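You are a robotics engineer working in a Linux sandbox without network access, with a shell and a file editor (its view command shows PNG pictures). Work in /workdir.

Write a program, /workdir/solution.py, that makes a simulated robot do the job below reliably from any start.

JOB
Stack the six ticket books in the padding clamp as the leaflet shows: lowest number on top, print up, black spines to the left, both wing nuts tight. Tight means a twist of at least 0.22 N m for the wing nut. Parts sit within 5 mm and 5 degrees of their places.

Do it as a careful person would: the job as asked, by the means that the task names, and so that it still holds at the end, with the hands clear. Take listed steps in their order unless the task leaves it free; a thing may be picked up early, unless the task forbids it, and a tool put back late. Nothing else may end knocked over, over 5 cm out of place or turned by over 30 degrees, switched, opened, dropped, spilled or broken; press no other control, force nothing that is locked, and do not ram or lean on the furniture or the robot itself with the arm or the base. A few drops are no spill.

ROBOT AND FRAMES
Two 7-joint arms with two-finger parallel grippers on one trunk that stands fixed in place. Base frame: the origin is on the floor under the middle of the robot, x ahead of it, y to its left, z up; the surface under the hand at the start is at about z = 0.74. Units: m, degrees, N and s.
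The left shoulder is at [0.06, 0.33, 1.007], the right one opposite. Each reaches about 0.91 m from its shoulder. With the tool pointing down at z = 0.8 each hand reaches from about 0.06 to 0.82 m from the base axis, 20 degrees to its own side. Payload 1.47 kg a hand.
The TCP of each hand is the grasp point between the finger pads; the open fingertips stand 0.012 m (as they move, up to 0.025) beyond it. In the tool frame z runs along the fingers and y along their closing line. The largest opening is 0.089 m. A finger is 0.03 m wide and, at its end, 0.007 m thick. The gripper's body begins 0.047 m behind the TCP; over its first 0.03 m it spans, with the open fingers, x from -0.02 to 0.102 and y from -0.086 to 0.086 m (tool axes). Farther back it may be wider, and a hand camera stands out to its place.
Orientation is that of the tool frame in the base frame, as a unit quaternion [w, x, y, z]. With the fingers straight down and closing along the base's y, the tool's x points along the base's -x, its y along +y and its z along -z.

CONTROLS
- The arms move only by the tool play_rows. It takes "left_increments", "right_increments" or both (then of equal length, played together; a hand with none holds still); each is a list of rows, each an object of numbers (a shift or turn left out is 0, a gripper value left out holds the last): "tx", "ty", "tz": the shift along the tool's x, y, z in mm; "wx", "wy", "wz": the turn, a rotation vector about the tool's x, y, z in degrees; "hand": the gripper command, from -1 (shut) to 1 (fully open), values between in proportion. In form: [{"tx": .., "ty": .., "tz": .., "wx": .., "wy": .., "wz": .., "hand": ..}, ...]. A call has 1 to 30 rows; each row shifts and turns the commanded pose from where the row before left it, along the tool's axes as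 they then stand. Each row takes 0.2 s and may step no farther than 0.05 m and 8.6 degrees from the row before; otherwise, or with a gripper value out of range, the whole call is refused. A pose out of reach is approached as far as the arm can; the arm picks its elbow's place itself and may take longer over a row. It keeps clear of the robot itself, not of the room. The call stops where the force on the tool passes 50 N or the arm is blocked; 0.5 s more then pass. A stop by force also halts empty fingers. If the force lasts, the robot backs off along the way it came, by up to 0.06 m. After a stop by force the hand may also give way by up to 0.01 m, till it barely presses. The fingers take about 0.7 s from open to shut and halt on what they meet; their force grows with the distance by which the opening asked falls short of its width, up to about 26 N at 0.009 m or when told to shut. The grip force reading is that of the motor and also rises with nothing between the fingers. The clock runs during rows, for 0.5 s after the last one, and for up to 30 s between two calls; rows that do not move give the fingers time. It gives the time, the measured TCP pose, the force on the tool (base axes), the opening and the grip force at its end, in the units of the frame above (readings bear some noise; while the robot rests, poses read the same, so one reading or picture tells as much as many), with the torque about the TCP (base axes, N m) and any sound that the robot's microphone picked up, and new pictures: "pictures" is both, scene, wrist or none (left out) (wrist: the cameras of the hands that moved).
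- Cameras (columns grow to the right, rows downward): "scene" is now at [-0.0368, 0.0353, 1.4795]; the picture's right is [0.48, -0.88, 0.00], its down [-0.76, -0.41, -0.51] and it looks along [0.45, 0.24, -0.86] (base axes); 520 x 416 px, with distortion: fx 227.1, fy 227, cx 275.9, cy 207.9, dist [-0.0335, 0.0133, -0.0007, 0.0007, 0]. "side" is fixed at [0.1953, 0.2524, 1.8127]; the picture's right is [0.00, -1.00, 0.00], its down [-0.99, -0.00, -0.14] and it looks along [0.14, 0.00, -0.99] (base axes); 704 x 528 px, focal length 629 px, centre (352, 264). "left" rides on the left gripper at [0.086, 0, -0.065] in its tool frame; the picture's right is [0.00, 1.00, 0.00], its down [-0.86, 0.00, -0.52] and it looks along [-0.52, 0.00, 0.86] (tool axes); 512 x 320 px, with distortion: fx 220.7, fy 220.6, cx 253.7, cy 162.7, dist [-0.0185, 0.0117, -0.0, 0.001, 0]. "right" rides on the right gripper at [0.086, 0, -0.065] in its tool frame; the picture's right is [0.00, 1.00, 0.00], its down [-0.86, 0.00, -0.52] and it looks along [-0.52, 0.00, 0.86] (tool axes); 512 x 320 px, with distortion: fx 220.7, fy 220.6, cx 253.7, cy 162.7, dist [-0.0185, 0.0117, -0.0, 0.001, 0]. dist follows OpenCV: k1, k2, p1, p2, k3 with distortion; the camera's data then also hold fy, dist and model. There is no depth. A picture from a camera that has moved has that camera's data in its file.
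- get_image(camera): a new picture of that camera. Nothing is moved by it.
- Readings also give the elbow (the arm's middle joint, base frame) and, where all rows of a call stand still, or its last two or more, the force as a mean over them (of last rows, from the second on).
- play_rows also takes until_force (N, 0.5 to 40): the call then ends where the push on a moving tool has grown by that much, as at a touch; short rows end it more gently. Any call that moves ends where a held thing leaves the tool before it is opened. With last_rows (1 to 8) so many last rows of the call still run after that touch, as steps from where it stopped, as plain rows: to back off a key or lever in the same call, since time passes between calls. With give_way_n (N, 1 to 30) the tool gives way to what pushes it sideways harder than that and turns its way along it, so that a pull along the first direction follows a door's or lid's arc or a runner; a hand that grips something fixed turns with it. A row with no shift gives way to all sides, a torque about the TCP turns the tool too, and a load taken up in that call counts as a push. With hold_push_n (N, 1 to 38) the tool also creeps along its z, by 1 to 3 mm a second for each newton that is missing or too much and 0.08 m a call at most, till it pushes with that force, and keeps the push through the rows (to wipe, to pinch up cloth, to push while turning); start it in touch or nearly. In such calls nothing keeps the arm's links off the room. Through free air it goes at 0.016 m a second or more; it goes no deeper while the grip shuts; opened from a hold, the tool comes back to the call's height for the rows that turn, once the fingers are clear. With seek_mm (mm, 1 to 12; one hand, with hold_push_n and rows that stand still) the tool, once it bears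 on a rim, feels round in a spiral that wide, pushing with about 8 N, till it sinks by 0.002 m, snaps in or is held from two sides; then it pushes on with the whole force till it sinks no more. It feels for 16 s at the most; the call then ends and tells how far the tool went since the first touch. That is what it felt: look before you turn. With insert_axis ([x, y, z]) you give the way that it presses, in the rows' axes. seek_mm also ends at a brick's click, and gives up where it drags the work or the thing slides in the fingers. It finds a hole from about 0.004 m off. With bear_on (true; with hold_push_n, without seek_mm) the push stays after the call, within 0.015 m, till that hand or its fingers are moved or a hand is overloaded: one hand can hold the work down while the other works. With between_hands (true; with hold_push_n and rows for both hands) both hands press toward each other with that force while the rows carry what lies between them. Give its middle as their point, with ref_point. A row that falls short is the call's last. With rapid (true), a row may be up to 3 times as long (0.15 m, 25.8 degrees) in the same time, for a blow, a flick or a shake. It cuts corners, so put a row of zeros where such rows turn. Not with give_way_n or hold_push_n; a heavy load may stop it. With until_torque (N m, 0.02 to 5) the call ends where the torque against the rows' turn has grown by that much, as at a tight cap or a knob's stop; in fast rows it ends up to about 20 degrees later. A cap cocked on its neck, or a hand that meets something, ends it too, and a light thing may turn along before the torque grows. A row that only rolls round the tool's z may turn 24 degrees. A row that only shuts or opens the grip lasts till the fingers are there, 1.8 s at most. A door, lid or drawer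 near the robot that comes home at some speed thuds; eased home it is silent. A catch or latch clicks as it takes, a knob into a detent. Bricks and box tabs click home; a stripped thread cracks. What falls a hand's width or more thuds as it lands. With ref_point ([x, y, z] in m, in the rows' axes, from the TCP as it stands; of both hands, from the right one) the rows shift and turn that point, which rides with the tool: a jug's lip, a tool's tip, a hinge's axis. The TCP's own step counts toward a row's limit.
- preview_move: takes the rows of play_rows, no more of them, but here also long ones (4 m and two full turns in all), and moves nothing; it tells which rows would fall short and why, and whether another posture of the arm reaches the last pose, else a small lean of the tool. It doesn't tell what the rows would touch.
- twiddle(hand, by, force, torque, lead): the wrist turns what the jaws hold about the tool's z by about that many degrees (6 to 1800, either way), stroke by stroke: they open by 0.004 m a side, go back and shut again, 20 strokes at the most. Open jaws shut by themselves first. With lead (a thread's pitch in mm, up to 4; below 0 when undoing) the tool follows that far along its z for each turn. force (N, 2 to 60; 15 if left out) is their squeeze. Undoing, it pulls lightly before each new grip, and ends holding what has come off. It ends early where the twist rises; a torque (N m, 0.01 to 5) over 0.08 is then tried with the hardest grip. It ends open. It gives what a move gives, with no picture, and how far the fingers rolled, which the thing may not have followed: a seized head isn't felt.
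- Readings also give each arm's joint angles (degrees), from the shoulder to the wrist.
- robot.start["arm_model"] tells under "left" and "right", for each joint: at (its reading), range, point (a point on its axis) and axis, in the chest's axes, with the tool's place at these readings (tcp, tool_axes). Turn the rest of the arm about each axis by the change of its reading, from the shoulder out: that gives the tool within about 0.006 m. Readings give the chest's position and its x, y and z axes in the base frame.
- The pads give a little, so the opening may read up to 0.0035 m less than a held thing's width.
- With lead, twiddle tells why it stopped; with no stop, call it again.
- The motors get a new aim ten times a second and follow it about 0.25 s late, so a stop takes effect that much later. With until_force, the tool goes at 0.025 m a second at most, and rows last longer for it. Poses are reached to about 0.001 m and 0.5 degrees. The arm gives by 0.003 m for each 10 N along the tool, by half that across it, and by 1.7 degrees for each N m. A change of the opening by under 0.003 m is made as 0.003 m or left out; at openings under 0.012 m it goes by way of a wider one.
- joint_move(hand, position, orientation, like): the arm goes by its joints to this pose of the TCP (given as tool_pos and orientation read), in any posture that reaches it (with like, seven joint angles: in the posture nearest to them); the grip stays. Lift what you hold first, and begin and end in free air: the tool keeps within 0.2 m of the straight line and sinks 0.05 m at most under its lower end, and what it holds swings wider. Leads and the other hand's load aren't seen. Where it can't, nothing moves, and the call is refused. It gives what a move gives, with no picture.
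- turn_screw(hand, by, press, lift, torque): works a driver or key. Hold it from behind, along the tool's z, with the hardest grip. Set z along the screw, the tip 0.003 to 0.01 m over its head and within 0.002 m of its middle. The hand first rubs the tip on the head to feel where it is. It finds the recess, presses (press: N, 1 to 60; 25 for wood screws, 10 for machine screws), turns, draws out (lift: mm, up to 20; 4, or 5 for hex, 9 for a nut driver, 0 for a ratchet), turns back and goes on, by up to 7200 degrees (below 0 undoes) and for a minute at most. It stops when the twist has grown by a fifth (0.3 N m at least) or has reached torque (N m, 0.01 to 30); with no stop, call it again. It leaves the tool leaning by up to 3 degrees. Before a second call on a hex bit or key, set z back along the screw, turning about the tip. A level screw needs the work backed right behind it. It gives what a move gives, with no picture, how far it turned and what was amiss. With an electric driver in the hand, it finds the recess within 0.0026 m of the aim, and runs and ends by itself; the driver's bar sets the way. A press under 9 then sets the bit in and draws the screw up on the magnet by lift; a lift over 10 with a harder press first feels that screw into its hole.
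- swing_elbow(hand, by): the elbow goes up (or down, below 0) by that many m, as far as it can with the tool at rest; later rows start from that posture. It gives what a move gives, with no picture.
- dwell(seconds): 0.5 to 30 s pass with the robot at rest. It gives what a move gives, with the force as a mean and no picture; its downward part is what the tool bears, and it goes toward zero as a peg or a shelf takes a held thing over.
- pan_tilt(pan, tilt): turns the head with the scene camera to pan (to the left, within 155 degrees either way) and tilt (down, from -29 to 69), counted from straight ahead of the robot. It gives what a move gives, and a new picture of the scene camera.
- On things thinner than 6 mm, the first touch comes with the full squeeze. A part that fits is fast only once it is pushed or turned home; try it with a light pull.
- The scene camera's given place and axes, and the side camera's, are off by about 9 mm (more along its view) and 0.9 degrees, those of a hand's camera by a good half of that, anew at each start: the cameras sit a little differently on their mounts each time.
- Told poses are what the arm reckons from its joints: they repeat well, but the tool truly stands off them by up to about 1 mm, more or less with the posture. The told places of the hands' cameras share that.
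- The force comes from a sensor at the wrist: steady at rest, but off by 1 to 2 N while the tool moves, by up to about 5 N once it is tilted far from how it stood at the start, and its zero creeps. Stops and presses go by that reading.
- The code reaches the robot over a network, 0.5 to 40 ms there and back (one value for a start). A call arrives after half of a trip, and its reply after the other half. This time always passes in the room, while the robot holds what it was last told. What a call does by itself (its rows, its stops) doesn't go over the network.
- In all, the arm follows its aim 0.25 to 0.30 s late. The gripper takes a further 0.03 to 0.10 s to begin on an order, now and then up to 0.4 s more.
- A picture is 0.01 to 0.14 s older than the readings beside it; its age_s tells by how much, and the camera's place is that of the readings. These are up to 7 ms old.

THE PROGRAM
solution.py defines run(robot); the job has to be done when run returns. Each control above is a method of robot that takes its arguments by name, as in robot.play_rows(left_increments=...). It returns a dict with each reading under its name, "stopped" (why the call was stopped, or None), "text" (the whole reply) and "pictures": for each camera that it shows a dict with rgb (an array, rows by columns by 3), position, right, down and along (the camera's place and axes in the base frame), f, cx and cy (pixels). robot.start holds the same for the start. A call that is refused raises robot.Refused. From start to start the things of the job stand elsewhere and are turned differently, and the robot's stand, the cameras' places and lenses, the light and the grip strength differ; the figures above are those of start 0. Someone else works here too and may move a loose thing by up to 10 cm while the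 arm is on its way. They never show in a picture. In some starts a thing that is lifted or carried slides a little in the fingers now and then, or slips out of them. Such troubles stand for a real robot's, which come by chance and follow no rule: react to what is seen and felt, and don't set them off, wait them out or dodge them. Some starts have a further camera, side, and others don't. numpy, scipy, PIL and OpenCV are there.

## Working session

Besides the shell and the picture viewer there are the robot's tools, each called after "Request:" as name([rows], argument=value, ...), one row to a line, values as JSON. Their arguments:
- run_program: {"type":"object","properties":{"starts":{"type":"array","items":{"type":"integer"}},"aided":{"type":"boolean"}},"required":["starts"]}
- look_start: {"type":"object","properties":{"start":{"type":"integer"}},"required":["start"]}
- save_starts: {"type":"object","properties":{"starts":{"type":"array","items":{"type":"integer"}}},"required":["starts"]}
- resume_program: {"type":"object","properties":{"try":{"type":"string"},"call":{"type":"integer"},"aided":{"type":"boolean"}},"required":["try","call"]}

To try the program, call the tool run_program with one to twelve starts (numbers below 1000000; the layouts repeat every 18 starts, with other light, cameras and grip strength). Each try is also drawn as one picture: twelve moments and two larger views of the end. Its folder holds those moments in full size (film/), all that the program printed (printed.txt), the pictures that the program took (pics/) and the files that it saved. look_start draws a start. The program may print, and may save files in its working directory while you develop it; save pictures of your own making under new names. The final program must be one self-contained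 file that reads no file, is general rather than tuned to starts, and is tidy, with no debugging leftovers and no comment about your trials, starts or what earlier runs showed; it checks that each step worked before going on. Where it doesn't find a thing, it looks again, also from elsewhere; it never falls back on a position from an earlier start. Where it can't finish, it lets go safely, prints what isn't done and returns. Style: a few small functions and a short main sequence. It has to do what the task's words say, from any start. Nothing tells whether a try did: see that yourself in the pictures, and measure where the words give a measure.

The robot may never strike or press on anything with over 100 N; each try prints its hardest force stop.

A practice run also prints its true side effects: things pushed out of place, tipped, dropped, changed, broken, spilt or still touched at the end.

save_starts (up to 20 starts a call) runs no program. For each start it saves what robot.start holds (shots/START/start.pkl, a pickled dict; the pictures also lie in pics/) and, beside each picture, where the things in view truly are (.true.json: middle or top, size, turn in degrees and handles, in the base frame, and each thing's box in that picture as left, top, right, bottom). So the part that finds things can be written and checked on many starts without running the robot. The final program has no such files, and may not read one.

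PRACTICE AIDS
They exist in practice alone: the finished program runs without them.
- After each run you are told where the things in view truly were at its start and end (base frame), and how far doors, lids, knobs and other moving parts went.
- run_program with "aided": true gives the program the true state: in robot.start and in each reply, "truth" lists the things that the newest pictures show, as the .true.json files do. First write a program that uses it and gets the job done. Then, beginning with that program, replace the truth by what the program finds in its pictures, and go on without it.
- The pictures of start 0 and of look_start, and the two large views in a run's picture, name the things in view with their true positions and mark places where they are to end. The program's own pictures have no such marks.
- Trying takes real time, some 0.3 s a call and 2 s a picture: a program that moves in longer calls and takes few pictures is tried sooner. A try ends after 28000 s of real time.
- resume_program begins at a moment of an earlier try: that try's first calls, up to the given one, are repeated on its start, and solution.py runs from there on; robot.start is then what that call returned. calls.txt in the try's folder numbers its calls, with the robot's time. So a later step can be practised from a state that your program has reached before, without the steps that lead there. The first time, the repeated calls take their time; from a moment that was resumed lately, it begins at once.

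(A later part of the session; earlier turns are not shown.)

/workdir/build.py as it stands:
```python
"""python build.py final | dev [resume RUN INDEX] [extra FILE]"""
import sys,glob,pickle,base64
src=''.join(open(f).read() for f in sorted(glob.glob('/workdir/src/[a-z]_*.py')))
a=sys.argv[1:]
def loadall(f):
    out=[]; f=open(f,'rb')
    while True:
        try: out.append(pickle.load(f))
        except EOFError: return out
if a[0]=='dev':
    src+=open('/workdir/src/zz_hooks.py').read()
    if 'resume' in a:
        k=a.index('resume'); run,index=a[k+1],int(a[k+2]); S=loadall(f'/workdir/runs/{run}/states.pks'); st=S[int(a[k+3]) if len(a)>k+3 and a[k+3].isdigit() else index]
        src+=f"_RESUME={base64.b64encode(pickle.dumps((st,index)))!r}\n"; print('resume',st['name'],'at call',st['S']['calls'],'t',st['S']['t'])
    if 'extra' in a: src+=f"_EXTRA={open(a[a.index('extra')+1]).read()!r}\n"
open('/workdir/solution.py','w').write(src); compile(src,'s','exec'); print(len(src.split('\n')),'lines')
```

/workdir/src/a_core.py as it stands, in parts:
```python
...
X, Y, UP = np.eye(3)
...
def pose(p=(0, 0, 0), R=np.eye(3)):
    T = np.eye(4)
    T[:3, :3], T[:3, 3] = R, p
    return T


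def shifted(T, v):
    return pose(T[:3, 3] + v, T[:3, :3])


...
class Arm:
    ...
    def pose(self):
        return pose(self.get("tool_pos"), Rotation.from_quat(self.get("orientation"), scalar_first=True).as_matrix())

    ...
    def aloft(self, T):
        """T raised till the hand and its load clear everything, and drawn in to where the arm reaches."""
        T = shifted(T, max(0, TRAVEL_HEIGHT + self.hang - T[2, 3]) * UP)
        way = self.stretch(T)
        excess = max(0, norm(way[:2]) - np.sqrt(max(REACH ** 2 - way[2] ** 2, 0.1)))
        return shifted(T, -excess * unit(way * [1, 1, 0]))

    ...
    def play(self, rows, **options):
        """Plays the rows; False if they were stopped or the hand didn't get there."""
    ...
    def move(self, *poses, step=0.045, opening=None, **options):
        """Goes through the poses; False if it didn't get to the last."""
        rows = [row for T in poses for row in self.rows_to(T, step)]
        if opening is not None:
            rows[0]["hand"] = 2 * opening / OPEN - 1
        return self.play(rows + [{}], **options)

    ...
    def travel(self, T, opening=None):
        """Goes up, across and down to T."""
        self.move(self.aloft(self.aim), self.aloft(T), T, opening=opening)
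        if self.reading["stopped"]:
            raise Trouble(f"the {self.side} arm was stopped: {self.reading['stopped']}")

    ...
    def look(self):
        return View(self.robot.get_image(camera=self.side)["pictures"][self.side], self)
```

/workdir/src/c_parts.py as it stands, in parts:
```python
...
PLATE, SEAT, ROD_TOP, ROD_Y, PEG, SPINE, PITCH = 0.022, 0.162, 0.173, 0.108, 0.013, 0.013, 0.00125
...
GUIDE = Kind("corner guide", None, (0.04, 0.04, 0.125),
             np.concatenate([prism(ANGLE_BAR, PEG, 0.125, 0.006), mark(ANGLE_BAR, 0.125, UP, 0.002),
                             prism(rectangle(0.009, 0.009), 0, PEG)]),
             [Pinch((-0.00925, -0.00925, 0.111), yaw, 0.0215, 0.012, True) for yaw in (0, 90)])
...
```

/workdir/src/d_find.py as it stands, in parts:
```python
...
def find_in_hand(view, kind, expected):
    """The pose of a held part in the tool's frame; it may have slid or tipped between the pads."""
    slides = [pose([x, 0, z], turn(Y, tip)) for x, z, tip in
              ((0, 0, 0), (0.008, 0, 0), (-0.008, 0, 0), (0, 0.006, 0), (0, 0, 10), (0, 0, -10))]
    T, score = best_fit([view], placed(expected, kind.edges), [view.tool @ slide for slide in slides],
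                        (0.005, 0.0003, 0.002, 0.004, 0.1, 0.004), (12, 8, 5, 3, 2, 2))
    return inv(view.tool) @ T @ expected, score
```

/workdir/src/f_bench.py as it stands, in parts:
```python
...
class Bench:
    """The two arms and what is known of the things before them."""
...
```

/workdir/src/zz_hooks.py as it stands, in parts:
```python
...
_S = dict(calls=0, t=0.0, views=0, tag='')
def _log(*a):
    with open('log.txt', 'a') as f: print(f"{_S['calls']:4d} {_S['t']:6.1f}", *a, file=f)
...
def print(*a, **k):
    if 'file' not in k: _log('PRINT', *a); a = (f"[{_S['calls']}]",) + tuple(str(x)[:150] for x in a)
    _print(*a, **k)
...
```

View /workdir/tmp/a.png

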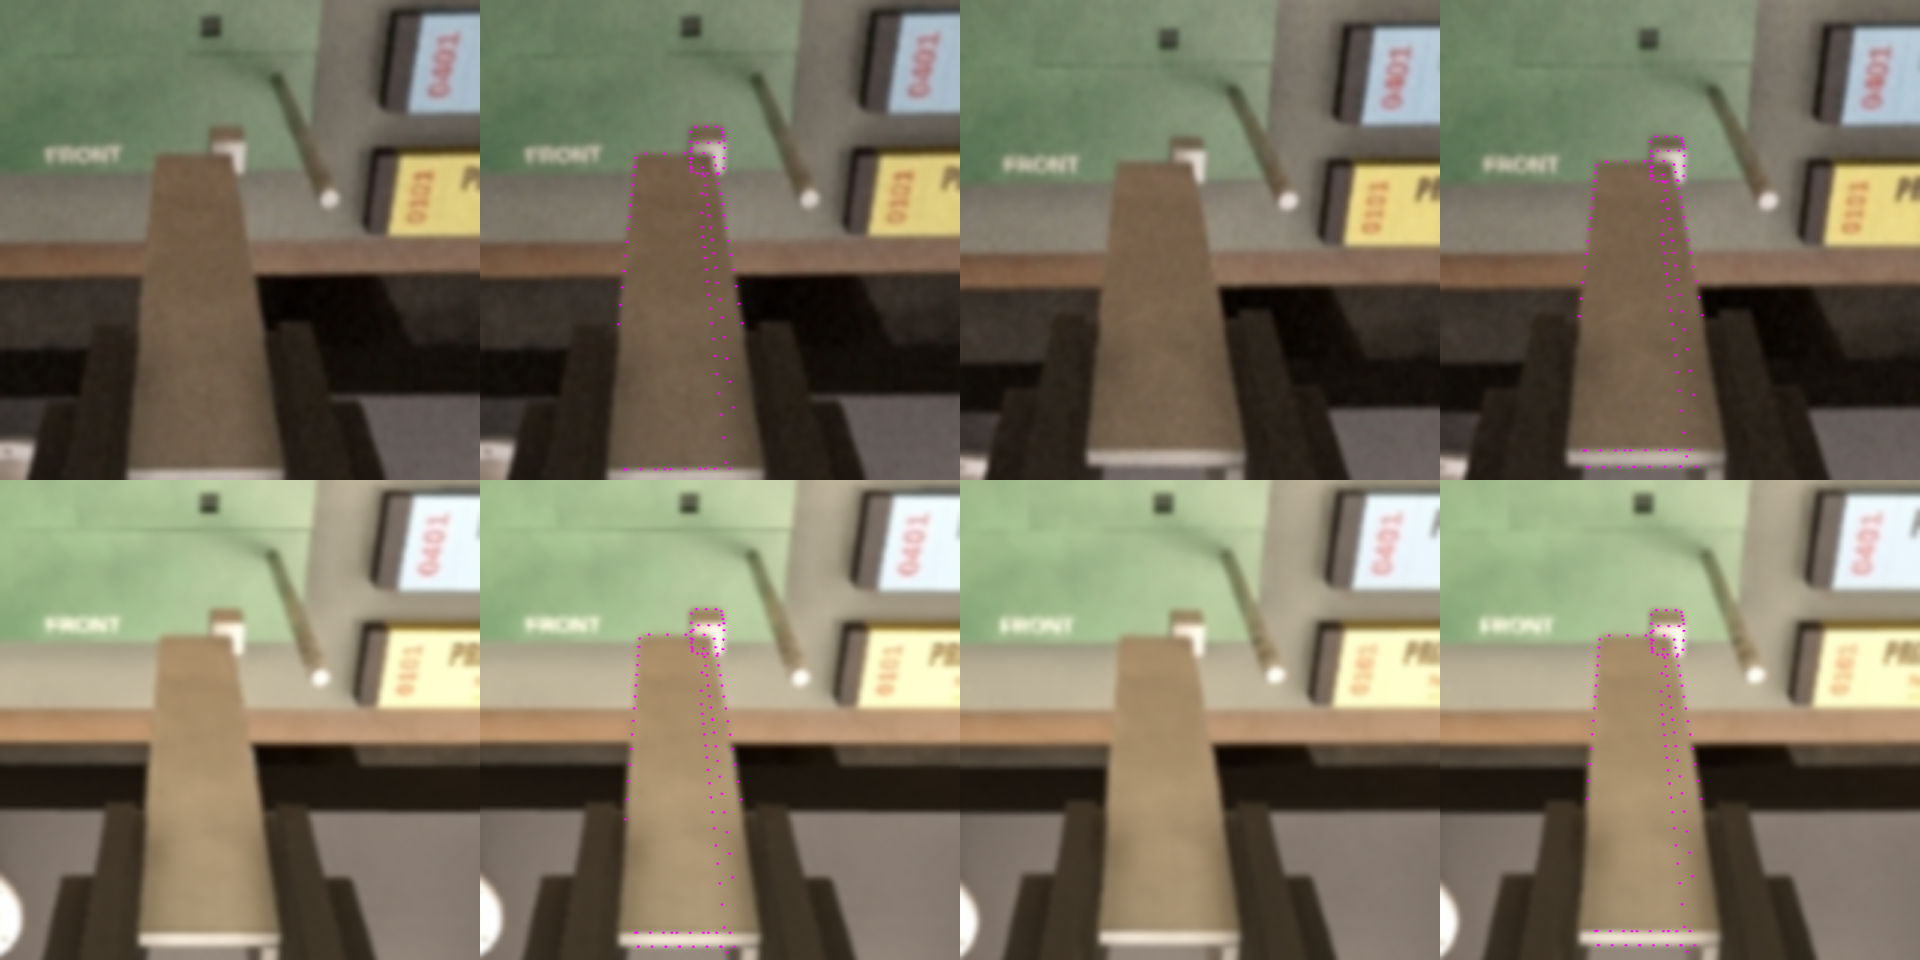

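```bash
cd /workdir && cat > tmp/sum.py <<'E'
import sys,re,glob
# per step: in-hand shift, score, and how far was left after each lowering
for d in sorted(glob.glob(f'/workdir/runs/{sys.argv[1]}_start*'),key=lambda s:int(s.split('start')[1])):
    o=''; h=None; want=sys.argv[2].split(',') if len(sys.argv)>2 else None; on=True
    for l in open(d+'/log.txt'):
        w=l.split()
        if ' STEP ' in l:
            on=want is None or any(k in l for k in want); o+=on*f"\n   {w[4] if w[3] in('corner','top','wing','pressing') else w[3]}:"
        if not on: continue
        if 'in hand' in l:
            v=[float(x) for x in re.findall(r'-?\d+\.\d*',l[18:])]; h=1; o+=f" h({v[0]:.1f},{v[2]:.1f},{v[4]:.1f}°|{v[6]:.2f})"
        elif 'feel left' in l and h: o+=f" {w[4]}"
        elif ' seek ' in l: o+=' SEEK'
        elif 'fit check' in l: o+=f" ck{w[-1]}"; h=None
        elif 'PRINT' in l: o+=' !'+' '.join(w[5:])[-28:]+'!'; h=None
        elif 'ASIDE' in l: o+=' aside'
    print(d.split('/')[-1],o if want is None or len(want)>1 else o.replace('\n',' '))
E
python tmp/sum.py 023 bar; python tmp/sum.py 023 collar | cut -c1-330;  python tmp/sum.py 023 nut | cut -c1-300; python tmp/sum.py 023 board,book | grep -v "^ *[a-z]*: h([^)]*) [-0-9.]* \([-0-9.]* \)\?ck[0-9.]*$" | cut -c1-230
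```

```text
023_start0     bar: h(8.9,-0.6,0.0°|0.94) 33.2 h(8.1,-0.1,0.2°|0.93) ! bar has slid in the fingers! h(8.7,-1.0,-0.8°|0.92) 33.9 h(-0.0,0.1,-0.1°|0.95) 33.8 h(8.1,-0.1,0.1°|0.95) ! bar has slid in the fingers! h(-0.0,0.0,0.2°|0.93) 1.6 ck0.88
023_start1     bar: h(0.9,-0.3,-0.1°|0.93) 33.2 h(0.0,0.0,0.0°|0.90) 33.5 h(0.0,-0.1,0.0°|0.92) 33.0 h(0.0,0.1,0.3°|0.91) 32.7 h(-0.1,-0.1,-0.4°|0.90) 33.0 !the top bar doesn't go in! h(0.7,0.0,0.0°|0.92) 33.2 h(-0.0,-0.1,-0.1°|0.89) 33.4 h(-0.0,-0.1,-0.2°|0.88) 2.1 ck0.88
023_start2     bar: h(0.2,-0.1,0.4°|0.95) 2.4 ck0.88
023_start3 
023_start4     bar: h(0.5,1.1,0.7°|0.91) 3.4 ck0.90
023_start5 
023_start6 
023_start8     bar: h(-0.0,0.8,0.0°|0.93) 2.1 ck0.85
023_start9     bar: h(-0.2,0.5,0.8°|0.96) 3.0 ck0.81
023_start10     bar: h(0.3,1.6,0.4°|0.87) 3.8 ck0.85
023_start11     bar: h(0.3,0.1,0.1°|0.93) 34.7 h(-0.0,0.1,-0.1°|0.95) 35.1 h(0.0,-0.0,0.1°|0.94) 34.9 h(-0.0,-0.1,-0.2°|0.94) 3.3 ck0.82
023_start17     bar: h(0.2,0.2,0.3°|0.88) 2.8 ck0.89
023_start0     collar: !he fingers missed the collar! h(-0.1,-0.1,0.1°|0.96) 1.2 ck0.85 aside h(-0.2,-0.1,-0.4°|0.89) 1.4 ck0.85
023_start1     collar: h(-0.3,0.3,-2.8°|0.80) 21.1 SEEK ck0.77 aside !e collar is not where it was! h(-0.9,0.9,-0.3°|0.82) 21.1 SEEK ck0.80
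023_start2     collar: h(-0.3,3.7,-0.2°|0.79) 20.9 SEEK ck0.85 aside !e collar is not where it was! aside !he fingers missed the collar! h(-0.1,-0.6,0.4°|0.89) 20.9 SEEK ck0.82
023_start3 
023_start4     collar: aside !pose is now the measured one! aside h(0.3,-0.6,0.3°|0.88) 2.5 ck0.82 aside !pose is now the measured one! h(-0.6,0.5,-1.0°|0.84) 21.3 SEEK ck0.77
023_start5 
023_start6 
023_start8     collar: h(-0.7,-0.3,-1.2°|0.82) 19.6 SEEK ck0.85 h(0.3,0.3,0.2°|0.93) 17.9 SEEK ck0.83
023_start9     collar: h(-1.3,1.1,-1.9°|0.94) 20.5 SEEK ck0.86 h(-0.5,-0.4,-2.2°|0.85) 20.9 SEEK ck0.76
023_start10     collar: h(-1.6,0.7,-5.1°|0.73) 21.0 SEEK ck0.75 aside !e collar is not where it was! aside !e collar is not where it was! aside !e collar is not where it was! aside !e collar is not where it was! !ng nut, tightening the nuts.!
023_start11     collar: h(-0.1,2.1,-0.1°|0.79) 2.4 ck0.88 aside !he fingers missed the collar! aside !pose is now the measured one! h(-0.5,-0.8,-0.5°|0.94) 22.0 SEEK ck0.86
023_start17     collar: h(-1.8,1.1,-0.8°|0.78) 1.4 ck0.82 h(-0.5,-0.2,1.0°|0.91) 2.2 ck0.83
023_start0     nut: h(-0.3,-0.4,-1.9°|0.64) 6.2 SEEK ck0.76 h(-0.5,-0.2,-3.8°|0.68) 5.8 SEEK ck0.78
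023_start1     nut: h(-0.0,-0.8,-2.3°|0.66) 6.9 SEEK ck0.83 h(0.9,-1.3,0.5°|0.67) 7.6 SEEK ck0.83
023_start2     nut: h(-0.2,-0.3,1.0°|0.51) 2.0 ck0.74 h(0.5,-0.2,1.0°|0.66) 2.6 ck0.85
023_start3 
023_start4     nut: aside ! fingers missed the wing nut! h(0.6,-0.3,1.8°|0.59) 2.3 ck0.80 aside ! fingers missed the wing nut! aside ! fingers missed the wing nut! aside ! fingers missed the wing nut! aside ! fingers missed the wing nut! !ng nut, tightening the nuts.!
023_start5 
023_start6 
023_start8     nut: h(0.1,0.2,0.3°|0.71) 7.8 SEEK ck0.80 h(-0.8,0.3,0.9°|0.42) 6.4 SEEK ck0.71
023_start9     nut: h(-1.2,-0.2,-1.6°|0.68) 7.6 SEEK ck0.82 h(0.1,-1.0,0.9°|0.61) 2.9 ck0.82
023_start10 
023_start11     nut: aside ! fingers missed the wing nut! h(-0.1,-0.0,1.1°|0.59) 8.3 SEEK ck0.82 aside h(-0.2,-1.0,0.4°|0.65) 8.1 SEEK ck0.77
023_start17     nut: aside ! fingers missed the wing nut! aside !pose is now the measured one! aside ! fingers missed the wing nut! !the wing nut is out of reach! !ng nut, tightening the nuts.!
023_start0 
   blue: h(12.2,0.2,-0.2°|0.87) !book has slid in the fingers! h(0.2,0.1,-0.2°|0.97) 2.7 0.3 ck0.85
023_start1 
023_start2 
   board: !ng board is not where it was! h(0.4,-0.7,-0.1°|0.86) 2.3 -0.6 ck0.81 ck0.77
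   orange: h(-0.1,-0.1,-0.6°|0.94) 7.8 h(-0.3,3.5,-1.1°|0.92) 3.3 -0.0 ck0.91
   blue: !pose is now the measured one! h(-0.2,4.3,-2.9°|0.95) 2.7 0.3 ck0.88
   board: aside h(0.4,0.1,-0.5°|0.91) 2.0 ck0.87
023_start3 
023_start4 
   orange: h(0.1,1.6,-0.1°|0.73) 7.0 h(-9.2,-0.9,-0.2°|0.60) !book has slid in the fingers! h(0.3,-0.5,0.3°|0.88) 3.2 0.2 ck0.78
   blue: h(-0.2,2.9,-1.8°|0.93) 10.0 h(-0.5,4.6,-2.5°|0.83) 3.1 -0.5 ck0.77
   green: h(-0.5,-2.6,-3.9°|0.66) 9.8 h(1.1,2.6,3.3°|0.93) 3.0 ck0.81
   yellow: h(0.0,-0.0,-0.3°|0.96) 10.4 h(-0.3,4.4,-2.5°|0.92) 3.1 ck0.85
   white: h(-1.3,-1.9,-9.4°|0.99) !book has slid in the fingers! h(-1.3,-3.0,-9.4°|0.98) !book has slid in the fingers! aside h(0.4,0.0,-0.2°|0.90) 3.3 ck0.79
023_start5 
023_start6 
   orange: h(0.5,0.0,-0.1°|0.94) 3.1 0.5 ck0.83 ck0.62 !ook doesn't sit in its place! !ge ticket book is to be seen! !ge ticket book is to be seen! !ge ticket book is to be seen! !ng nut, tightening the nuts.!
023_start8 
023_start9 
023_start10 
023_start11 
   orange: h(-0.1,2.4,-1.2°|0.85) 5.0 h(0.2,-0.4,0.5°|0.79) 4.7 0.3 ck0.74
   green: !pose is now the measured one! h(0.3,-0.2,-0.2°|0.94) 4.4 ck0.80
023_start17 
   orange: !ay to the orange ticket book! h(-0.1,-0.3,0.0°|0.92) 3.4 0.1 ck0.77
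   blue: !ket book is not where it was! aside h(-0.4,0.3,-0.3°|0.92) 3.0 -0.1 ck0.74
```

```bash
cd /workdir && cat > tmp/ex_hop.py <<'E'
class Done(Exception): pass
def insert(b, plan, held, goal):
    arm, kind = plan.arm, plan.item.kind
    depth = PEG if kind is GUIDE else 0.031
    arm.travel(arm.aloft(goal @ inv(held)))
    held, score = find_in_hand(arm.look(), kind, held)
    out = []
    def at(x, y, z): return shifted(goal, [x * 1e-3, y * 1e-3, depth + z * 1e-3]) @ inv(held)
    arm.move(at(0, 0, 10)); t0 = _S['t']
    for x in (0, -0.8, 0.8, -1.6, 1.6):
        for y in (0, -0.8, 0.8, -1.6, 1.6):
            arm.move(at(x, y, 3)); e0 = (arm.pose @ held - goal)[:3, 3] * 1e3
            arm.move(at(x, y, -4), step=0.001, until_force=1.5); e = (arm.pose @ held - goal)[:3, 3] * 1e3
            hit = not arm.reading['stopped']
            out.append(f"{x},{y}:{e0[0]:.1f},{e0[1]:.1f}>{e[0]:.1f},{e[1]:.1f},{e[2]-depth*1e3:.1f}" + ('*HIT' if hit else ''))
    _log('HOPS', f"{(_S['t']-t0)/25:.1f}s", ' '.join(out))
    for x, y in ((1.5, 1.5), (-2, 0), (0, -2), (2, 0)):
        arm.move(at(x, y, 3)); held, score = find_in_hand(arm.look(), kind, held)
        arm.move(at(x, y, 3)); arm.move(at(x, y, -4), step=0.001, until_force=1.5)
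        arm.play([{}] * 3, hold_push_n=4, seek_mm=4); _log('SEEK', x, y, (arm.pose @ held - goal)[:3, 3] * 1e3)
        arm.move(shifted(arm.aim, (depth + 0.004) * UP))
    held, score = find_in_hand(arm.look(), kind, held)
    raise Done
Bench.insert = insert
E
python build.py dev extra tmp/ex_hop.py
```

```text
1094 lines
```

Request:
run_program(starts=[5,6,13])

```text
start 5: the program ran to its end; ended at 214 s after 116 calls; force stops 0; side effects: pp guide1 is still touched; picture: runs/024_start5/film.png
truly, at the start (base frame, m): corner guide middle [0.573, 0.047, 0.819], turned -90.0 degrees; corner guide middle [0.573, -0.023, 0.819], turned -90.0 degrees; orange ticket book middle [0.344, 0.48, 0.76], turned -90.0 degrees; blue ticket book middle [0.422, 0.0, 0.76], turned -90.0 degrees; green ticket book middle [0.501, 0.48, 0.76], turned -90.0 degrees; pink ticket book middle [0.422, 0.48, 0.76], turned -90.0 degrees; yellow ticket book middle [0.344, 0.0, 0.76], turned -90.0 degrees; white ticket book middle [0.58, 0.48, 0.76], turned -90.0 degrees; pressing board middle [0.501, 0.0, 0.758], turned -90.0 degrees; pressing board middle [0.52, 0.24, 0.758], turned -90.0 degrees; top bar middle [0.581, 0.24, 0.758], turned -90.0 degrees; steel collar middle [0.457, 0.586, 0.756], turned -25.0 degrees; steel collar middle [0.562, -0.145, 0.756], turned 159.0 degrees; wing nut middle [0.402, 0.598, 0.763], turned 0.0 degrees; wing nut middle [0.419, -0.093, 0.763], turned -178.0 degrees; padding clamp base middle [0.417, 0.24, 0.839], turned -90.0 degrees
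truly, at the end (base frame, m): corner guide middle [0.436, 0.177, 0.839], turned -89.0 degrees; corner guide middle [0.572, -0.023, 0.819], turned -90.0 degrees; orange ticket book middle [0.344, 0.48, 0.76], turned -90.0 degrees; blue ticket book middle [0.422, 0.0, 0.76], turned -90.0 degrees; green ticket book middle [0.501, 0.48, 0.76], turned -90.0 degrees; pink ticket book middle [0.422, 0.48, 0.76], turned -90.0 degrees; yellow ticket book middle [0.344, 0.0, 0.76], turned -90.0 degrees; white ticket book middle [0.58, 0.48, 0.76], turned -90.0 degrees; pressing board middle [0.501, 0.0, 0.758], turned -90.0 degrees; pressing board middle [0.52, 0.24, 0.758], turned -90.0 degrees; top bar middle [0.581, 0.24, 0.758], turned -90.0 degrees; steel collar middle [0.457, 0.586, 0.756], turned -25.0 degrees; steel collar middle [0.562, -0.145, 0.756], turned 159.0 degrees; wing nut middle [0.402, 0.598, 0.763], turned 0.0 degrees; wing nut middle [0.419, -0.093, 0.763], turned -178.0 degrees; padding clamp base middle [0.417, 0.24, 0.839], turned -90.0 degrees
ent call last):
  File "solution.py", line 1090, in run
    try: _run(_Proxy(robot))
         ~~~~^^^^^^^^^^^^^^^
  File "solution.py", line 999, in run
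    bench.install(left[0][0], *left[0][1])
    ~~~~~~~~~~~~~^^^^^^^^^^^^^^^^^^^^^^^^^
  File "solution.py", line 1033, in g
    r = f(*a, **k)
  File "solution.py", line 930, in install
    self.put(plan, self.take(plan))
    ~~~~~~~~^^^^^^^^^^^^^^^^^^^^^^^
  File "solution.py", line 900, in put
    self.insert(plan, held, shifted(goal, -(0.01 if low else 0.002 * layer) * self.clamp[:3, 0]))
    ~~~~~~~~~~~^^^^^^^^^^^^^^^^^^^^^^^^^^^^^^^^^^^^^^^^^^^^^^^^^^^^^^^^^^^^^^^^^^^^^^^^^^^^^^^^^^
  File "<string>", line 23, in insert
<run_path>.Done

sim 214s calls 116 views 19 real 260s cpu 4s

start 6: the program ran to its end; ended at 207 s after 116 calls; force stops 0; side effects: pp guide1 is still touched; picture: runs/024_start6/film.png
truly, at the start (base frame, m): corner guide middle [0.523, -0.002, 0.819], turned -90.0 degrees; corner guide middle [0.523, -0.072, 0.819], turned -90.0 degrees; orange ticket book middle [0.291, 0.406, 0.76], turned -94.0 degrees; blue ticket book middle [0.372, -0.05, 0.76], turned -90.0 degrees; green ticket book middle [0.451, 0.43, 0.76], turned -90.0 degrees; pink ticket book middle [0.372, 0.43, 0.76], turned -90.0 degrees; yellow ticket book middle [0.294, -0.05, 0.76], turned -90.0 degrees; white ticket book middle [0.571, 0.51, 0.759], turned 177.0 degrees; pressing board middle [0.451, -0.05, 0.758], turned -90.0 degrees; pressing board middle [0.47, 0.19, 0.758], turned -90.0 degrees; top bar middle [0.531, 0.19, 0.758], turned -90.0 degrees; steel collar middle [0.52, 0.387, 0.756], turned 120.0 degrees; steel collar middle [0.546, -0.142, 0.756], turned -18.0 degrees; wing nut middle [0.322, 0.568, 0.763], turned -34.0 degrees; wing nut middle [0.352, -0.168, 0.763], turned 0.0 degrees; padding leaflet middle [0.706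, 0.171, 0.873], turned -85.0 degrees
truly, at the end (base frame, m): corner guide middle [0.389, 0.125, 0.84], turned -92.0 degrees; corner guide middle [0.523, -0.072, 0.819], turned -90.0 degrees; orange ticket book middle [0.291, 0.406, 0.76], turned -94.0 degrees; blue ticket book middle [0.372, -0.05, 0.76], turned -90.0 degrees; green ticket book middle [0.451, 0.43, 0.76], turned -90.0 degrees; pink ticket book middle [0.372, 0.43, 0.76], turned -90.0 degrees; yellow ticket book middle [0.294, -0.05, 0.76], turned -90.0 degrees; white ticket book middle [0.571, 0.51, 0.759], turned 177.0 degrees; pressing board middle [0.451, -0.05, 0.758], turned -90.0 degrees; pressing board middle [0.47, 0.19, 0.758], turned -90.0 degrees; top bar middle [0.531, 0.19, 0.758], turned -90.0 degrees; steel collar middle [0.52, 0.387, 0.756], turned 120.0 degrees; steel collar middle [0.546, -0.142, 0.756], turned -18.0 degrees; wing nut middle [0.322, 0.568, 0.763], turned -34.0 degrees; wing nut middle [0.352, -0.168, 0.763], turned 0.0 degrees; padding clamp base middle [0.367, 0.19, 0.839], turned -90.0 degrees
ent call last):
  File "solution.py", line 1090, in run
    try: _run(_Proxy(robot))
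         ~~~~^^^^^^^^^^^^^^^
  File "solution.py", line 999, in run
    bench.install(left[0][0], *left[0][1])
    ~~~~~~~~~~~~~^^^^^^^^^^^^^^^^^^^^^^^^^
  File "solution.py", line 1033, in g
    r = f(*a, **k)
  File "solution.py", line 930, in install
    self.put(plan, self.take(plan))
    ~~~~~~~~^^^^^^^^^^^^^^^^^^^^^^^
  File "solution.py", line 900, in put
    self.insert(plan, held, shifted(goal, -(0.01 if low else 0.002 * layer) * self.clamp[:3, 0]))
    ~~~~~~~~~~~^^^^^^^^^^^^^^^^^^^^^^^^^^^^^^^^^^^^^^^^^^^^^^^^^^^^^^^^^^^^^^^^^^^^^^^^^^^^^^^^^^
  File "<string>", line 23, in insert
<run_path>.Done

sim 207s calls 116 views 19 real 235s cpu 4s

start 13: the program ran to its end; ended at 214 s after 114 calls; force stops 0; side effects: pp guide1 is still touched; picture: runs/024_start13/film.png
truly, at the start (base frame, m): corner guide middle [0.572, 0.098, 0.819], turned -90.0 degrees; corner guide middle [0.572, 0.028, 0.819], turned -90.0 degrees; orange ticket book middle [0.344, 0.53, 0.76], turned -90.0 degrees; blue ticket book middle [0.474, 0.075, 0.76], turned -9.0 degrees; green ticket book middle [0.501, 0.53, 0.76], turned -90.0 degrees; pink ticket book middle [0.422, 0.53, 0.76], turned -90.0 degrees; yellow ticket book middle [0.344, 0.05, 0.76], turned -90.0 degrees; white ticket book middle [0.58, 0.53, 0.76], turned -90.0 degrees; pressing board middle [0.579, -0.088, 0.758], turned 165.0 degrees; pressing board middle [0.52, 0.29, 0.758], turned -90.0 degrees; top bar middle [0.581, 0.29, 0.758], turned -90.0 degrees; steel collar middle [0.615, 0.635, 0.756], turned -136.0 degrees; steel collar middle [0.329, -0.072, 0.756], turned 83.0 degrees; wing nut middle [0.414, 0.658, 0.763], turned -154.0 degrees; wing nut middle [0.423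, -0.079, 0.763], turned 77.0 degrees; padding clamp base middle [0.417, 0.29, 0.839], turned -90.0 degrees
truly, at the end (base frame, m): corner guide middle [0.436, 0.223, 0.839], turned -90.0 degrees; corner guide middle [0.572, 0.028, 0.819], turned -90.0 degrees; orange ticket book middle [0.344, 0.53, 0.76], turned -90.0 degrees; blue ticket book middle [0.474, 0.075, 0.76], turned -9.0 degrees; green ticket book middle [0.501, 0.53, 0.76], turned -90.0 degrees; pink ticket book middle [0.422, 0.53, 0.76], turned -90.0 degrees; yellow ticket book middle [0.344, 0.05, 0.76], turned -90.0 degrees; white ticket book middle [0.58, 0.53, 0.76], turned -90.0 degrees; pressing board middle [0.579, -0.088, 0.758], turned 165.0 degrees; pressing board middle [0.52, 0.29, 0.758], turned -90.0 degrees; top bar middle [0.581, 0.29, 0.758], turned -90.0 degrees; steel collar middle [0.615, 0.635, 0.756], turned -136.0 degrees; steel collar middle [0.329, -0.072, 0.756], turned 83.0 degrees; wing nut middle [0.414, 0.658, 0.763], turned -154.0 degrees; wing nut middle [0.423, -0.079, 0.763], turned 77.0 degrees; padding clamp base middle [0.417, 0.29, 0.839], turned -90.0 degrees
ent call last):
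  File "solution.py", line 1090, in run
    try: _run(_Proxy(robot))
         ~~~~^^^^^^^^^^^^^^^
  File "solution.py", line 999, in run
    bench.install(left[0][0], *left[0][1])
    ~~~~~~~~~~~~~^^^^^^^^^^^^^^^^^^^^^^^^^
  File "solution.py", line 1033, in g
    r = f(*a, **k)
  File "solution.py", line 930, in install
    self.put(plan, self.take(plan))
    ~~~~~~~~^^^^^^^^^^^^^^^^^^^^^^^
  File "solution.py", line 900, in put
    self.insert(plan, held, shifted(goal, -(0.01 if low else 0.002 * layer) * self.clamp[:3, 0]))
    ~~~~~~~~~~~^^^^^^^^^^^^^^^^^^^^^^^^^^^^^^^^^^^^^^^^^^^^^^^^^^^^^^^^^^^^^^^^^^^^^^^^^^^^^^^^^^
  File "<string>", line 23, in insert
<run_path>.Done

sim 214s calls 114 views 19 real 253s cpu 4s
```

```bash
cd /workdir && for s in 5 6 13; do echo == $s; grep "HOPS" runs/024_start$s/log.txt | tr ' ' '\n' | grep : | paste - - - - - ; grep "SEEK\|in hand\| seek" runs/024_start$s/log.txt | cut -c14-330; done
```

```text
== 5
0,0:0.1,0.5>1.3,-0.3,-0.8	0,-0.8:-1.2,-0.1>0.6,-0.6,-0.0	0,0.8:-1.5,1.2>-1.3,0.9,0.9	0,-1.6:0.3,-2.3>0.6,-1.4,-0.3	0,1.6:-0.9,1.3>-0.3,2.0,0.9
-0.8,0:-0.3,-0.7>0.5,-0.5,-0.7	-0.8,-0.8:-2.1,-0.4>-2.3,-0.3,0.9	-0.8,0.8:-0.8,0.4>-0.6,0.3,0.2	-0.8,-1.6:-0.7,-0.4>-0.3,-0.6,-0.6	-0.8,1.6:-1.2,1.2>-1.2,1.1,0.8
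0.8,0:0.2,-0.1>1.1,-0.1,-0.2	0.8,-0.8:1.2,-0.7>0.5,-0.5,-0.8	0.8,0.8:1.2,0.6>1.5,0.1,0.1	0.8,-1.6:0.3,-1.0>0.3,-1.2,-4.1*HIT	0.8,1.6:0.1,2.3>0.8,2.2,1.0
-1.6,0:-1.6,-0.3>-0.7,-0.3,-0.3	-1.6,-0.8:-1.9,-0.9>-1.1,-1.2,0.2	-1.6,0.8:-4.0,1.0>-2.8,1.5,1.0	-1.6,-1.6:-1.4,-2.6>-0.8,-1.5,-0.4	-1.6,1.6:-2.3,1.1>-1.6,0.1,0.3
1.6,0:0.5,1.5>0.9,1.2,0.9	1.6,-0.8:1.4,-0.7>1.7,-0.7,0.9	1.6,0.8:1.8,1.0>2.2,0.8,0.8	1.6,-1.6:1.3,-1.8>0.9,-2.9,0.6	1.6,1.6:2.6,2.7>1.7,2.3,0.9
     in hand [ 0.7 -0.   0.1] [-0.1  0.4  0. ] 0.58
     in hand [ 2.6 -0.1 -0.2] [-0.   1.4  0. ] 0.57
    seek [0.4374, 0.1779, 0.8853] ["left joints allow a turn about the tool's z of: [190.0, -150.0]", 'the left tool went since the first touch: [-0.0003, -0.0012, -0.012]', 'stopped in row 3 (left hand): it sank and bears again, or is held from two sides; the commanded pose is now the measured one']
EEK 1.5 1.5 [ 2.1 -0.5  1. ]
     in hand [0.1 0.1 0. ] [-0.   0.1  0. ] 0.59
    seek [0.4379, 0.177, 0.8851] ["left joints allow a turn about the tool's z of: [190.0, -150.0]", 'the left tool went since the first touch: [0.0042, -0.0011, -0.0131]', 'stopped in row 3 (left hand): it sank and bears again, or is held from two sides; the commanded pose is now the measured one']
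EEK -2 0 [ 3.3 -0.6  0.8]
     in hand [-1.4 -0.1 -0.1] [ 0.1 -0.8  0. ] 0.58
    seek [0.4375, 0.1761, 0.8849] ["left joints allow a turn about the tool's z of: [190.0, -150.0]", 'the left tool went since the first touch: [0.0018, 0.0006, -0.013]', 'stopped in row 3 (left hand): it sank and bears again, or is held from two sides; the commanded pose is now the measured one']
EEK 0 -2 [ 2.7 -1.1  0.8]
     in hand [-0.7 -0.1 -0.4] [ 0.1 -0.6  0. ] 0.59
    seek [0.434, 0.1775, 0.8844] ["left joints allow a turn about the tool's z of: [190.0, -150.0]", 'the left tool went since the first touch: [-0.0031, -0.0002, -0.0005]']
EEK 2 0 [-0.  -1.6  0.9]
     in hand [ 3.3  0.  -1.1] [-0.   1.7  0. ] 0.63
== 6
0,0:-0.2,0.2>0.3,0.3,-1.9	0,-0.8:-0.8,-1.5>-0.2,-1.9,-0.6	0,0.8:-0.6,1.9>-0.9,1.0,-1.1	0,-1.6:0.6,-1.1>0.7,-0.2,-2.0	0,1.6:-0.4,0.5>-0.0,0.6,-2.0
-0.8,0:-1.1,1.2>-0.9,-0.2,-0.9	-0.8,-0.8:-1.4,-0.2>-0.3,-0.4,-1.7	-0.8,0.8:-0.6,0.2>-1.0,0.5,-2.0	-0.8,-1.6:-1.4,-1.4>-1.4,-1.7,-1.1	-0.8,1.6:-0.7,2.9>-0.6,0.5,-2.4
0.8,0:0.4,-0.1>-0.0,0.2,-2.4	0.8,-0.8:0.6,-1.3>0.8,-0.7,-1.9	0.8,0.8:1.5,1.2>0.3,0.8,-2.4	0.8,-1.6:0.4,-1.7>0.7,-0.8,-1.6	0.8,1.6:1.6,0.0>0.6,0.4,-2.2
-1.6,0:-1.3,-0.1>-0.2,-0.3,-2.3	-1.6,-0.8:-2.1,-0.3>-2.4,-0.4,-1.0	-1.6,0.8:-1.1,-0.1>-0.5,0.3,-2.8	-1.6,-1.6:-2.0,-1.9>-0.7,-0.5,-2.0	-1.6,1.6:-2.3,-0.1>-2.3,1.0,-0.9
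1.6,0:1.8,0.3>2.0,0.5,-0.8	1.6,-0.8:1.3,-1.8>1.2,-1.2,-1.6	1.6,0.8:2.3,0.7>1.8,0.9,-1.1	1.6,-1.6:1.8,-1.6>2.3,-1.7,-1.2	1.6,1.6:0.6,1.8>0.5,0.9,-2.0
     in hand [ 0.2 -0.3  1.9] [-0.1  1.   0. ] 0.53
     in hand [ 1.  -0.5 -1. ] [ 0.1  0.2 -0. ] 0.60
    seek [0.3899, 0.126, 0.8848] ["left joints allow a turn about the tool's z of: [250.0, -140.0]", 'the left tool went since the first touch: [0.0018, -0.002, -0.013]', 'stopped in row 3 (left hand): it sank and bears again, or is held from two sides; the commanded pose is now the measured one']
EEK 1.5 1.5 [ 2.4  0.4 -0.1]
     in hand [-0.8 -0.3 -0.6] [ 0.1 -0.8  0. ] 0.60
    seek [0.3882, 0.1267, 0.8845] ["left joints allow a turn about the tool's z of: [250.0, -140.0]", 'the left tool went since the first touch: [0.0042, 0.001, -0.0131]', 'stopped in row 3 (left hand): it sank and bears again, or is held from two sides; the commanded pose is now the measured one']
EEK -2 0 [2.9 0.7 0.4]
     in hand [-1.6 -0.1 -0.2] [ 0. -1.  0.] 0.59
    seek [0.3872, 0.1263, 0.8843] ["left joints allow a turn about the tool's z of: [250.0, -140.0]", 'the left tool went since the first touch: [0.0019, 0.0025, -0.013]', 'stopped in row 3 (left hand): it sank and bears again, or is held from two sides; the commanded pose is now the measured one']
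EEK 0 -2 [1.5 1.1 0.5]
     in hand [-0.6  0.1 -0.1] [-0.1 -0.3  0. ] 0.62
    seek [0.3878, 0.1261, 0.8841] ["left joints allow a turn about the tool's z of: [250.0, -140.0]", 'the left tool went since the first touch: [0.0007, 0.0, -0.012]', 'stopped in row 3 (left hand): it sank and bears again, or is held from two sides; the commanded pose is now the measured one']
EEK 2 0 [3.2 1.  0.5]
     in hand [-2.1  0.1 -0.1] [-0.1 -1.2  0. ] 0.60
== 13
0,0:0.9,-0.4>0.5,-0.2,-1.9	0,-0.8:0.2,-0.5>0.3,-0.1,-4.0*HIT	0,0.8:-0.5,0.6>-0.2,0.4,-4.2*HIT	0,-1.6:-0.5,-1.8>0.2,-0.9,-1.4	0,1.6:0.3,0.4>-0.3,0.0,-4.3*HIT
-0.8,0:-0.7,-0.1>-0.5,0.4,-3.4*HIT	-0.8,-0.8:-1.2,-0.0>-0.6,-0.1,-1.8	-0.8,0.8:-1.2,-0.4>-0.9,-0.4,-3.3	-0.8,-1.6:0.1,-2.4>0.0,-1.2,-1.4	-0.8,1.6:-1.6,0.8>-1.0,-0.1,-2.1
0.8,0:0.8,0.3>-0.2,-0.1,-3.8*HIT	0.8,-0.8:1.3,-0.7>1.5,-0.7,-0.2	0.8,0.8:-0.0,0.8>0.1,0.0,-1.5	0.8,-1.6:0.7,0.0>0.1,-0.7,-3.2	0.8,1.6:2.0,1.8>1.9,1.8,-0.5
-1.6,0:-2.6,-0.8>-2.3,-0.7,-0.3	-1.6,-0.8:-1.2,-0.4>-1.3,-0.7,-1.2	-1.6,0.8:-3.0,0.9>-1.7,0.7,-1.5	-1.6,-1.6:-2.1,-1.5>-1.6,-1.0,-1.2	-1.6,1.6:-1.5,1.4>-1.9,0.6,-1.0
1.6,0:2.3,1.4>1.6,0.3,-0.4	1.6,-0.8:2.2,-1.7>2.3,-1.6,-0.4	1.6,0.8:0.5,2.1>1.1,1.8,-0.4	1.6,-1.6:2.1,-1.7>2.2,-1.9,-0.5	1.6,1.6:1.2,1.3>1.4,1.5,-0.5
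     in hand [ 1.  -0.5  0.2] [-0.   0.7  0. ] 0.53
     in hand [ 1.1 -0.4 -0.7] [0.1 0.2 0. ] 0.59
    seek [0.4371, 0.2273, 0.8845] ["left joints allow a turn about the tool's z of: [190.0, -200.0]", 'the left tool went since the first touch: [-0.0006, -0.0006, -0.0117]', 'stopped in row 3 (left hand): it sank and bears again, or is held from two sides; the commanded pose is now the measured one']
EEK 1.5 1.5 [ 1.6 -0.1  0.4]
     in hand [-0.8  0.1  0.1] [-0.  -0.4  0. ] 0.59
    seek [0.4365, 0.2274, 0.8842] ["left joints allow a turn about the tool's z of: [190.0, -200.0]", 'the left tool went since the first touch: [0.003, 0.0001, -0.0131]', 'stopped in row 3 (left hand): it sank and bears again, or is held from two sides; the commanded pose is now the measured one']
EEK -2 0 [1.7 0.4 0.1]
     in hand [-1.   0.   0.1] [-0.  -0.5  0. ] 0.57
    seek [0.436, 0.2267, 0.8842] ["left joints allow a turn about the tool's z of: [190.0, -200.0]", 'the left tool went since the first touch: [0.0005, 0.001, -0.0119]', 'stopped in row 3 (left hand): it sank and bears again, or is held from two sides; the commanded pose is now the measured one']
EEK 0 -2 [ 2.2 -0.2  0.2]
     in hand [-1.3 -0.2 -0.2] [ 0.1 -0.9  0. ] 0.57
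    seek [0.4357, 0.2251, 0.8836] ["left joints allow a turn about the tool's z of: [190.0, -200.0]", 'the left tool went since the first touch: [-0.0017, -0.0022, -0.0006]']
EEK 2 0 [ 2.  -1.  -0.2]
     in hand [ 0.4 -0.5 -0.8] [ 0.3 -0.1 -0. ] 0.56
```

```bash
cd /workdir
cat > tmp/lg.sh <<'E'
#!/bin/bash
# lg.sh RUN from to : compact log
awk -v a=$2 -v b=$3 '$1>=a && $1<=b' /workdir/runs/$1/log.txt | grep -v "guide_in\|fit sight_clamp\|as much as was asked\|overviews/\|calib" | sed 's/ J \[.*//; s/; the commanded pose[^[]*//; s/   */ /g' | cut -c1-${4:-200}
E
chmod +x tmp/lg.sh; tmp/lg.sh 023_start0 322 342; echo; tmp/lg.sh 023_start10 272 300; echo; tmp/lg.sh 023_start17 346 378;
```

```text
 322 657.6 view 89 check/install left yaw -90 lean 0 [ 366.9 239.5 1016.2]
 322 657.6 fit check (367.2 239.4 894.0 y0.1 t0.0) 0.88
 322 657.6 STEP collar
 326 665.8 view 91 views_around/spot_small left yaw -60 lean 0 [526.7 585.9 926.8]
 328 672.1 view 92 views_around/spot_small left yaw 120 lean 0 [515.2 604.7 863.2]
 330 676.5 view 93 views_around/spot_small left yaw 30 lean 0 [499.1 599.9 836.3]
 330 676.5 attitude collar (512.2 602.8 751.1 y-91.4 t0.1) 0.87
 330 676.5 items collar(512.2 602.8 751.1 y-91.4 t0.0) collar(247.0 86.0 752.0 y0.0 t0.0) collar(208.0 122.0 752.0 y0.0 t0.0) collar(214.0 26.0 752.0 y0.0 t0.0) wing(415.0 623.0 752.0 y0.0 t0.0) wing(
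 332 676.5 plan collar left cost 0.04 at (512.2 602.8 751.1 y-91.4 t0.0) tool (517.0 594.0 776.2 y-61.4 t180.0) w0.024 -> (0.0 -108.0 154.0 y-60.0 t0.0)
 334 684.5 view 94 install left yaw -30 lean 0 [ 400.7 219.8 1020.4]
 336 688.5 view 95 take/install left yaw -61 lean 0 [517. 593.9 835.5]
 336 688.5 fit take (512.2 602.8 751.0 y-91.2 t0.5) 0.87
 336 688.5 fit take (512.1 602.8 751.0 y-91.3 t0.0) 0.87
 338 693.3 feel left 0.2 [516.6 593.9 776.3] F [0.1, -0.3, -0.1]
 339 694.4 grip 0.0 F [-0.2, -0.3, 0.3]
 339 694.4 PRINT Trying again: the fingers missed the collar

 273 554.1 view 78 check/install left yaw -75 lean 0 [ 468.1 81.7 1026.7]
 273 554.1 fit check (467.9 81.8 906.0 y120.5 t0.0) 0.75
 277 561.3 view 80 views_around/spot_small left yaw 30 lean 0 [ 284. -150. 927.]
 279 567.6 view 81 views_around/spot_small left yaw -150 lean 0 [ 265.2 -161.3 863.5]
 281 572.1 view 82 views_around/spot_small left yaw -60 lean 0 [ 253.6 -148.2 835.6]
 281 572.1 attitude collar (260.4 -173.2 741.6 y-80.0 t69.0) 0.36
 283 577.4 view 83 views_around/spot_small left yaw -60 lean 0 [289.6 42.6 927.2]
 285 582.9 view 84 views_around/spot_small left yaw 90 lean 0 [276.7 61.3 863.8]
 288 591.5 view 85 views_around/spot_small left yaw -150 lean 0 [291.2 72.8 836.6]
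 288 591.5 attitude collar (301.3 72.5 757.5 y-70.4 t89.6) 0.37
 291 603.3 view 86 views_around/spot_small right yaw -120 lean 0 [ 701. -265.6 927.4]
 293 609.6 view 87 views_around/spot_small right yaw 60 lean 0 [ 713.6 -245.8 864. ]
 295 614.0 view 88 views_around/spot_small right yaw -30 lean 0 [ 700.7 -235.3 836.1]
 295 614.0 attitude collar (714.0 -254.4 726.4 y-15.2 t77.1) 0.48
 295 614.0 items collar(714.0 -254.4 726.4 y-15.2 t77.1) collar(262.0 -163.0 752.0 y0.0 t0.0) collar(277.0 65.0 752.0 y0.0 t0.0) collar(280.0 140.0 752.0 y0.0 t0.0) wing(466.0 596.0 752.0 y0.0 t0.0) w
 296 614.0 plan collar right cost 162756.41 at (714.0 -254.4 726.4 y-15.2 t77.1) tool (713.2 -239.7 767.7 y93.7 t165.0) w0.024 -> ASIDE
 298 622.9 view 89 take/install right yaw 94 lean 15 [ 712.5 -223.5 825.9]
 298 622.9 fit take (713.1 -254.2 725.2 y-15.8 t76.7) 0.39
 298 622.9 fit take (712.2 -254.2 725.2 y-15.8 t76.7) 0.09
 298 622.9 PRINT Trying again: the collar is not where it was

 346 719.8 view 94 check/install left yaw -15 lean 0 [ 416.1 196.7 1026.3]
 346 719.8 fit check (417.4 196.3 906.0 y-59.8 t0.0) 0.83
 346 719.8 STEP wing nut
 350 726.0 view 96 views_around/spot_small left yaw 30 lean 0 [390.4 510.2 933.5]
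 352 730.9 view 97 views_around/spot_small left yaw -90 lean 0 [366.7 500.2 869.7]
 355 739.5 view 98 views_around/spot_small left yaw 150 lean 0 [381.7 488.9 842.5]
 355 739.5 attitude wing nut (365.8 490.5 750.9 y169.5 t94.4) 0.58
 355 739.5 items wing(365.8 490.5 750.9 y169.5 t94.4) collar(673.0 -349.0 752.0 y0.0 t0.0) collar(268.0 -22.0 752.0 y0.0 t0.0) collar(226.0 -55.0 752.0 y0.0 t0.0) collar(211.0 -259.0 752.0 y0.0 t0.0) 
 356 739.5 plan wing nut left cost 1.51 at (365.8 490.5 750.9 y169.5 t94.4) tool (371.0 516.5 768.0 y79.5 t150.0) w0.04 -> ASIDE
 358 747.1 view 99 take/install left yaw 79 lean 30 [376.2 545.7 820.1]
 358 747.1 fit take (366.1 490.3 750.2 y169.8 t94.6) 0.55
 358 747.1 fit take (366.3 490.2 749.5 y169.8 t94.6) 0.58
 360 751.9 feel left 0.1 [372. 517.1 768.5] F [-0.4, 0.4, 0.4]
 361 753.0 STOP left stopped in row 1 (left hand): the held thing left the tool[0.3715, 0.5172, 0.7684] F [-0.8, 0.5, 1.4] w 0.0
 361 753.0 grip 0.0 F [-0.8, 0.5, 1.4]
 361 753.0 PRINT Trying again: the fingers missed the wing nut
 367 764.0 view 101 views_around/spot_small left yaw 30 lean 0 [365.3 503.8 932.3]
 369 768.9 view 102 views_around/spot_small left yaw -90 lean 0 [342.7 494.6 869.9]
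 372 777.5 view 103 views_around/spot_small left yaw 150 lean 0 [357.2 482.1 842.3]
 372 777.5 attitude wing nut (348.8 481.8 750.6 y-167.7 t95.1) 0.52
 372 777.5 items wing(348.8 481.8 750.6 y-167.7 t95.1) collar(268.0 -25.0 752.0 y0.0 t0.0) collar(220.0 -259.0 752.0 y0.0 t0.0) collar(667.0 -346.0 752.0 y0.0 t0.0) collar(229.0 -52.0 752.0 y0.0 t0.0)
 373 777.5 plan wing nut left cost 1.61 at (348.8 481.8 750.6 y-167.7 t95.1) tool (342.7 506.8 766.4 y-77.7 t120.0) w0.04 -> ASIDE
 375 790.3 STOP left stopped in row 15 (left hand): the arm was blocked (forearm on something outside)[0.3364, 0.5634, 0.8497] F [-0.3, 0.1, 0.1] w 0.056
 375 790.3 PRINT Trying again: the left arm was stopped: stopped in row 15 (left hand): the arm was blocked (forearm on something outside)
```

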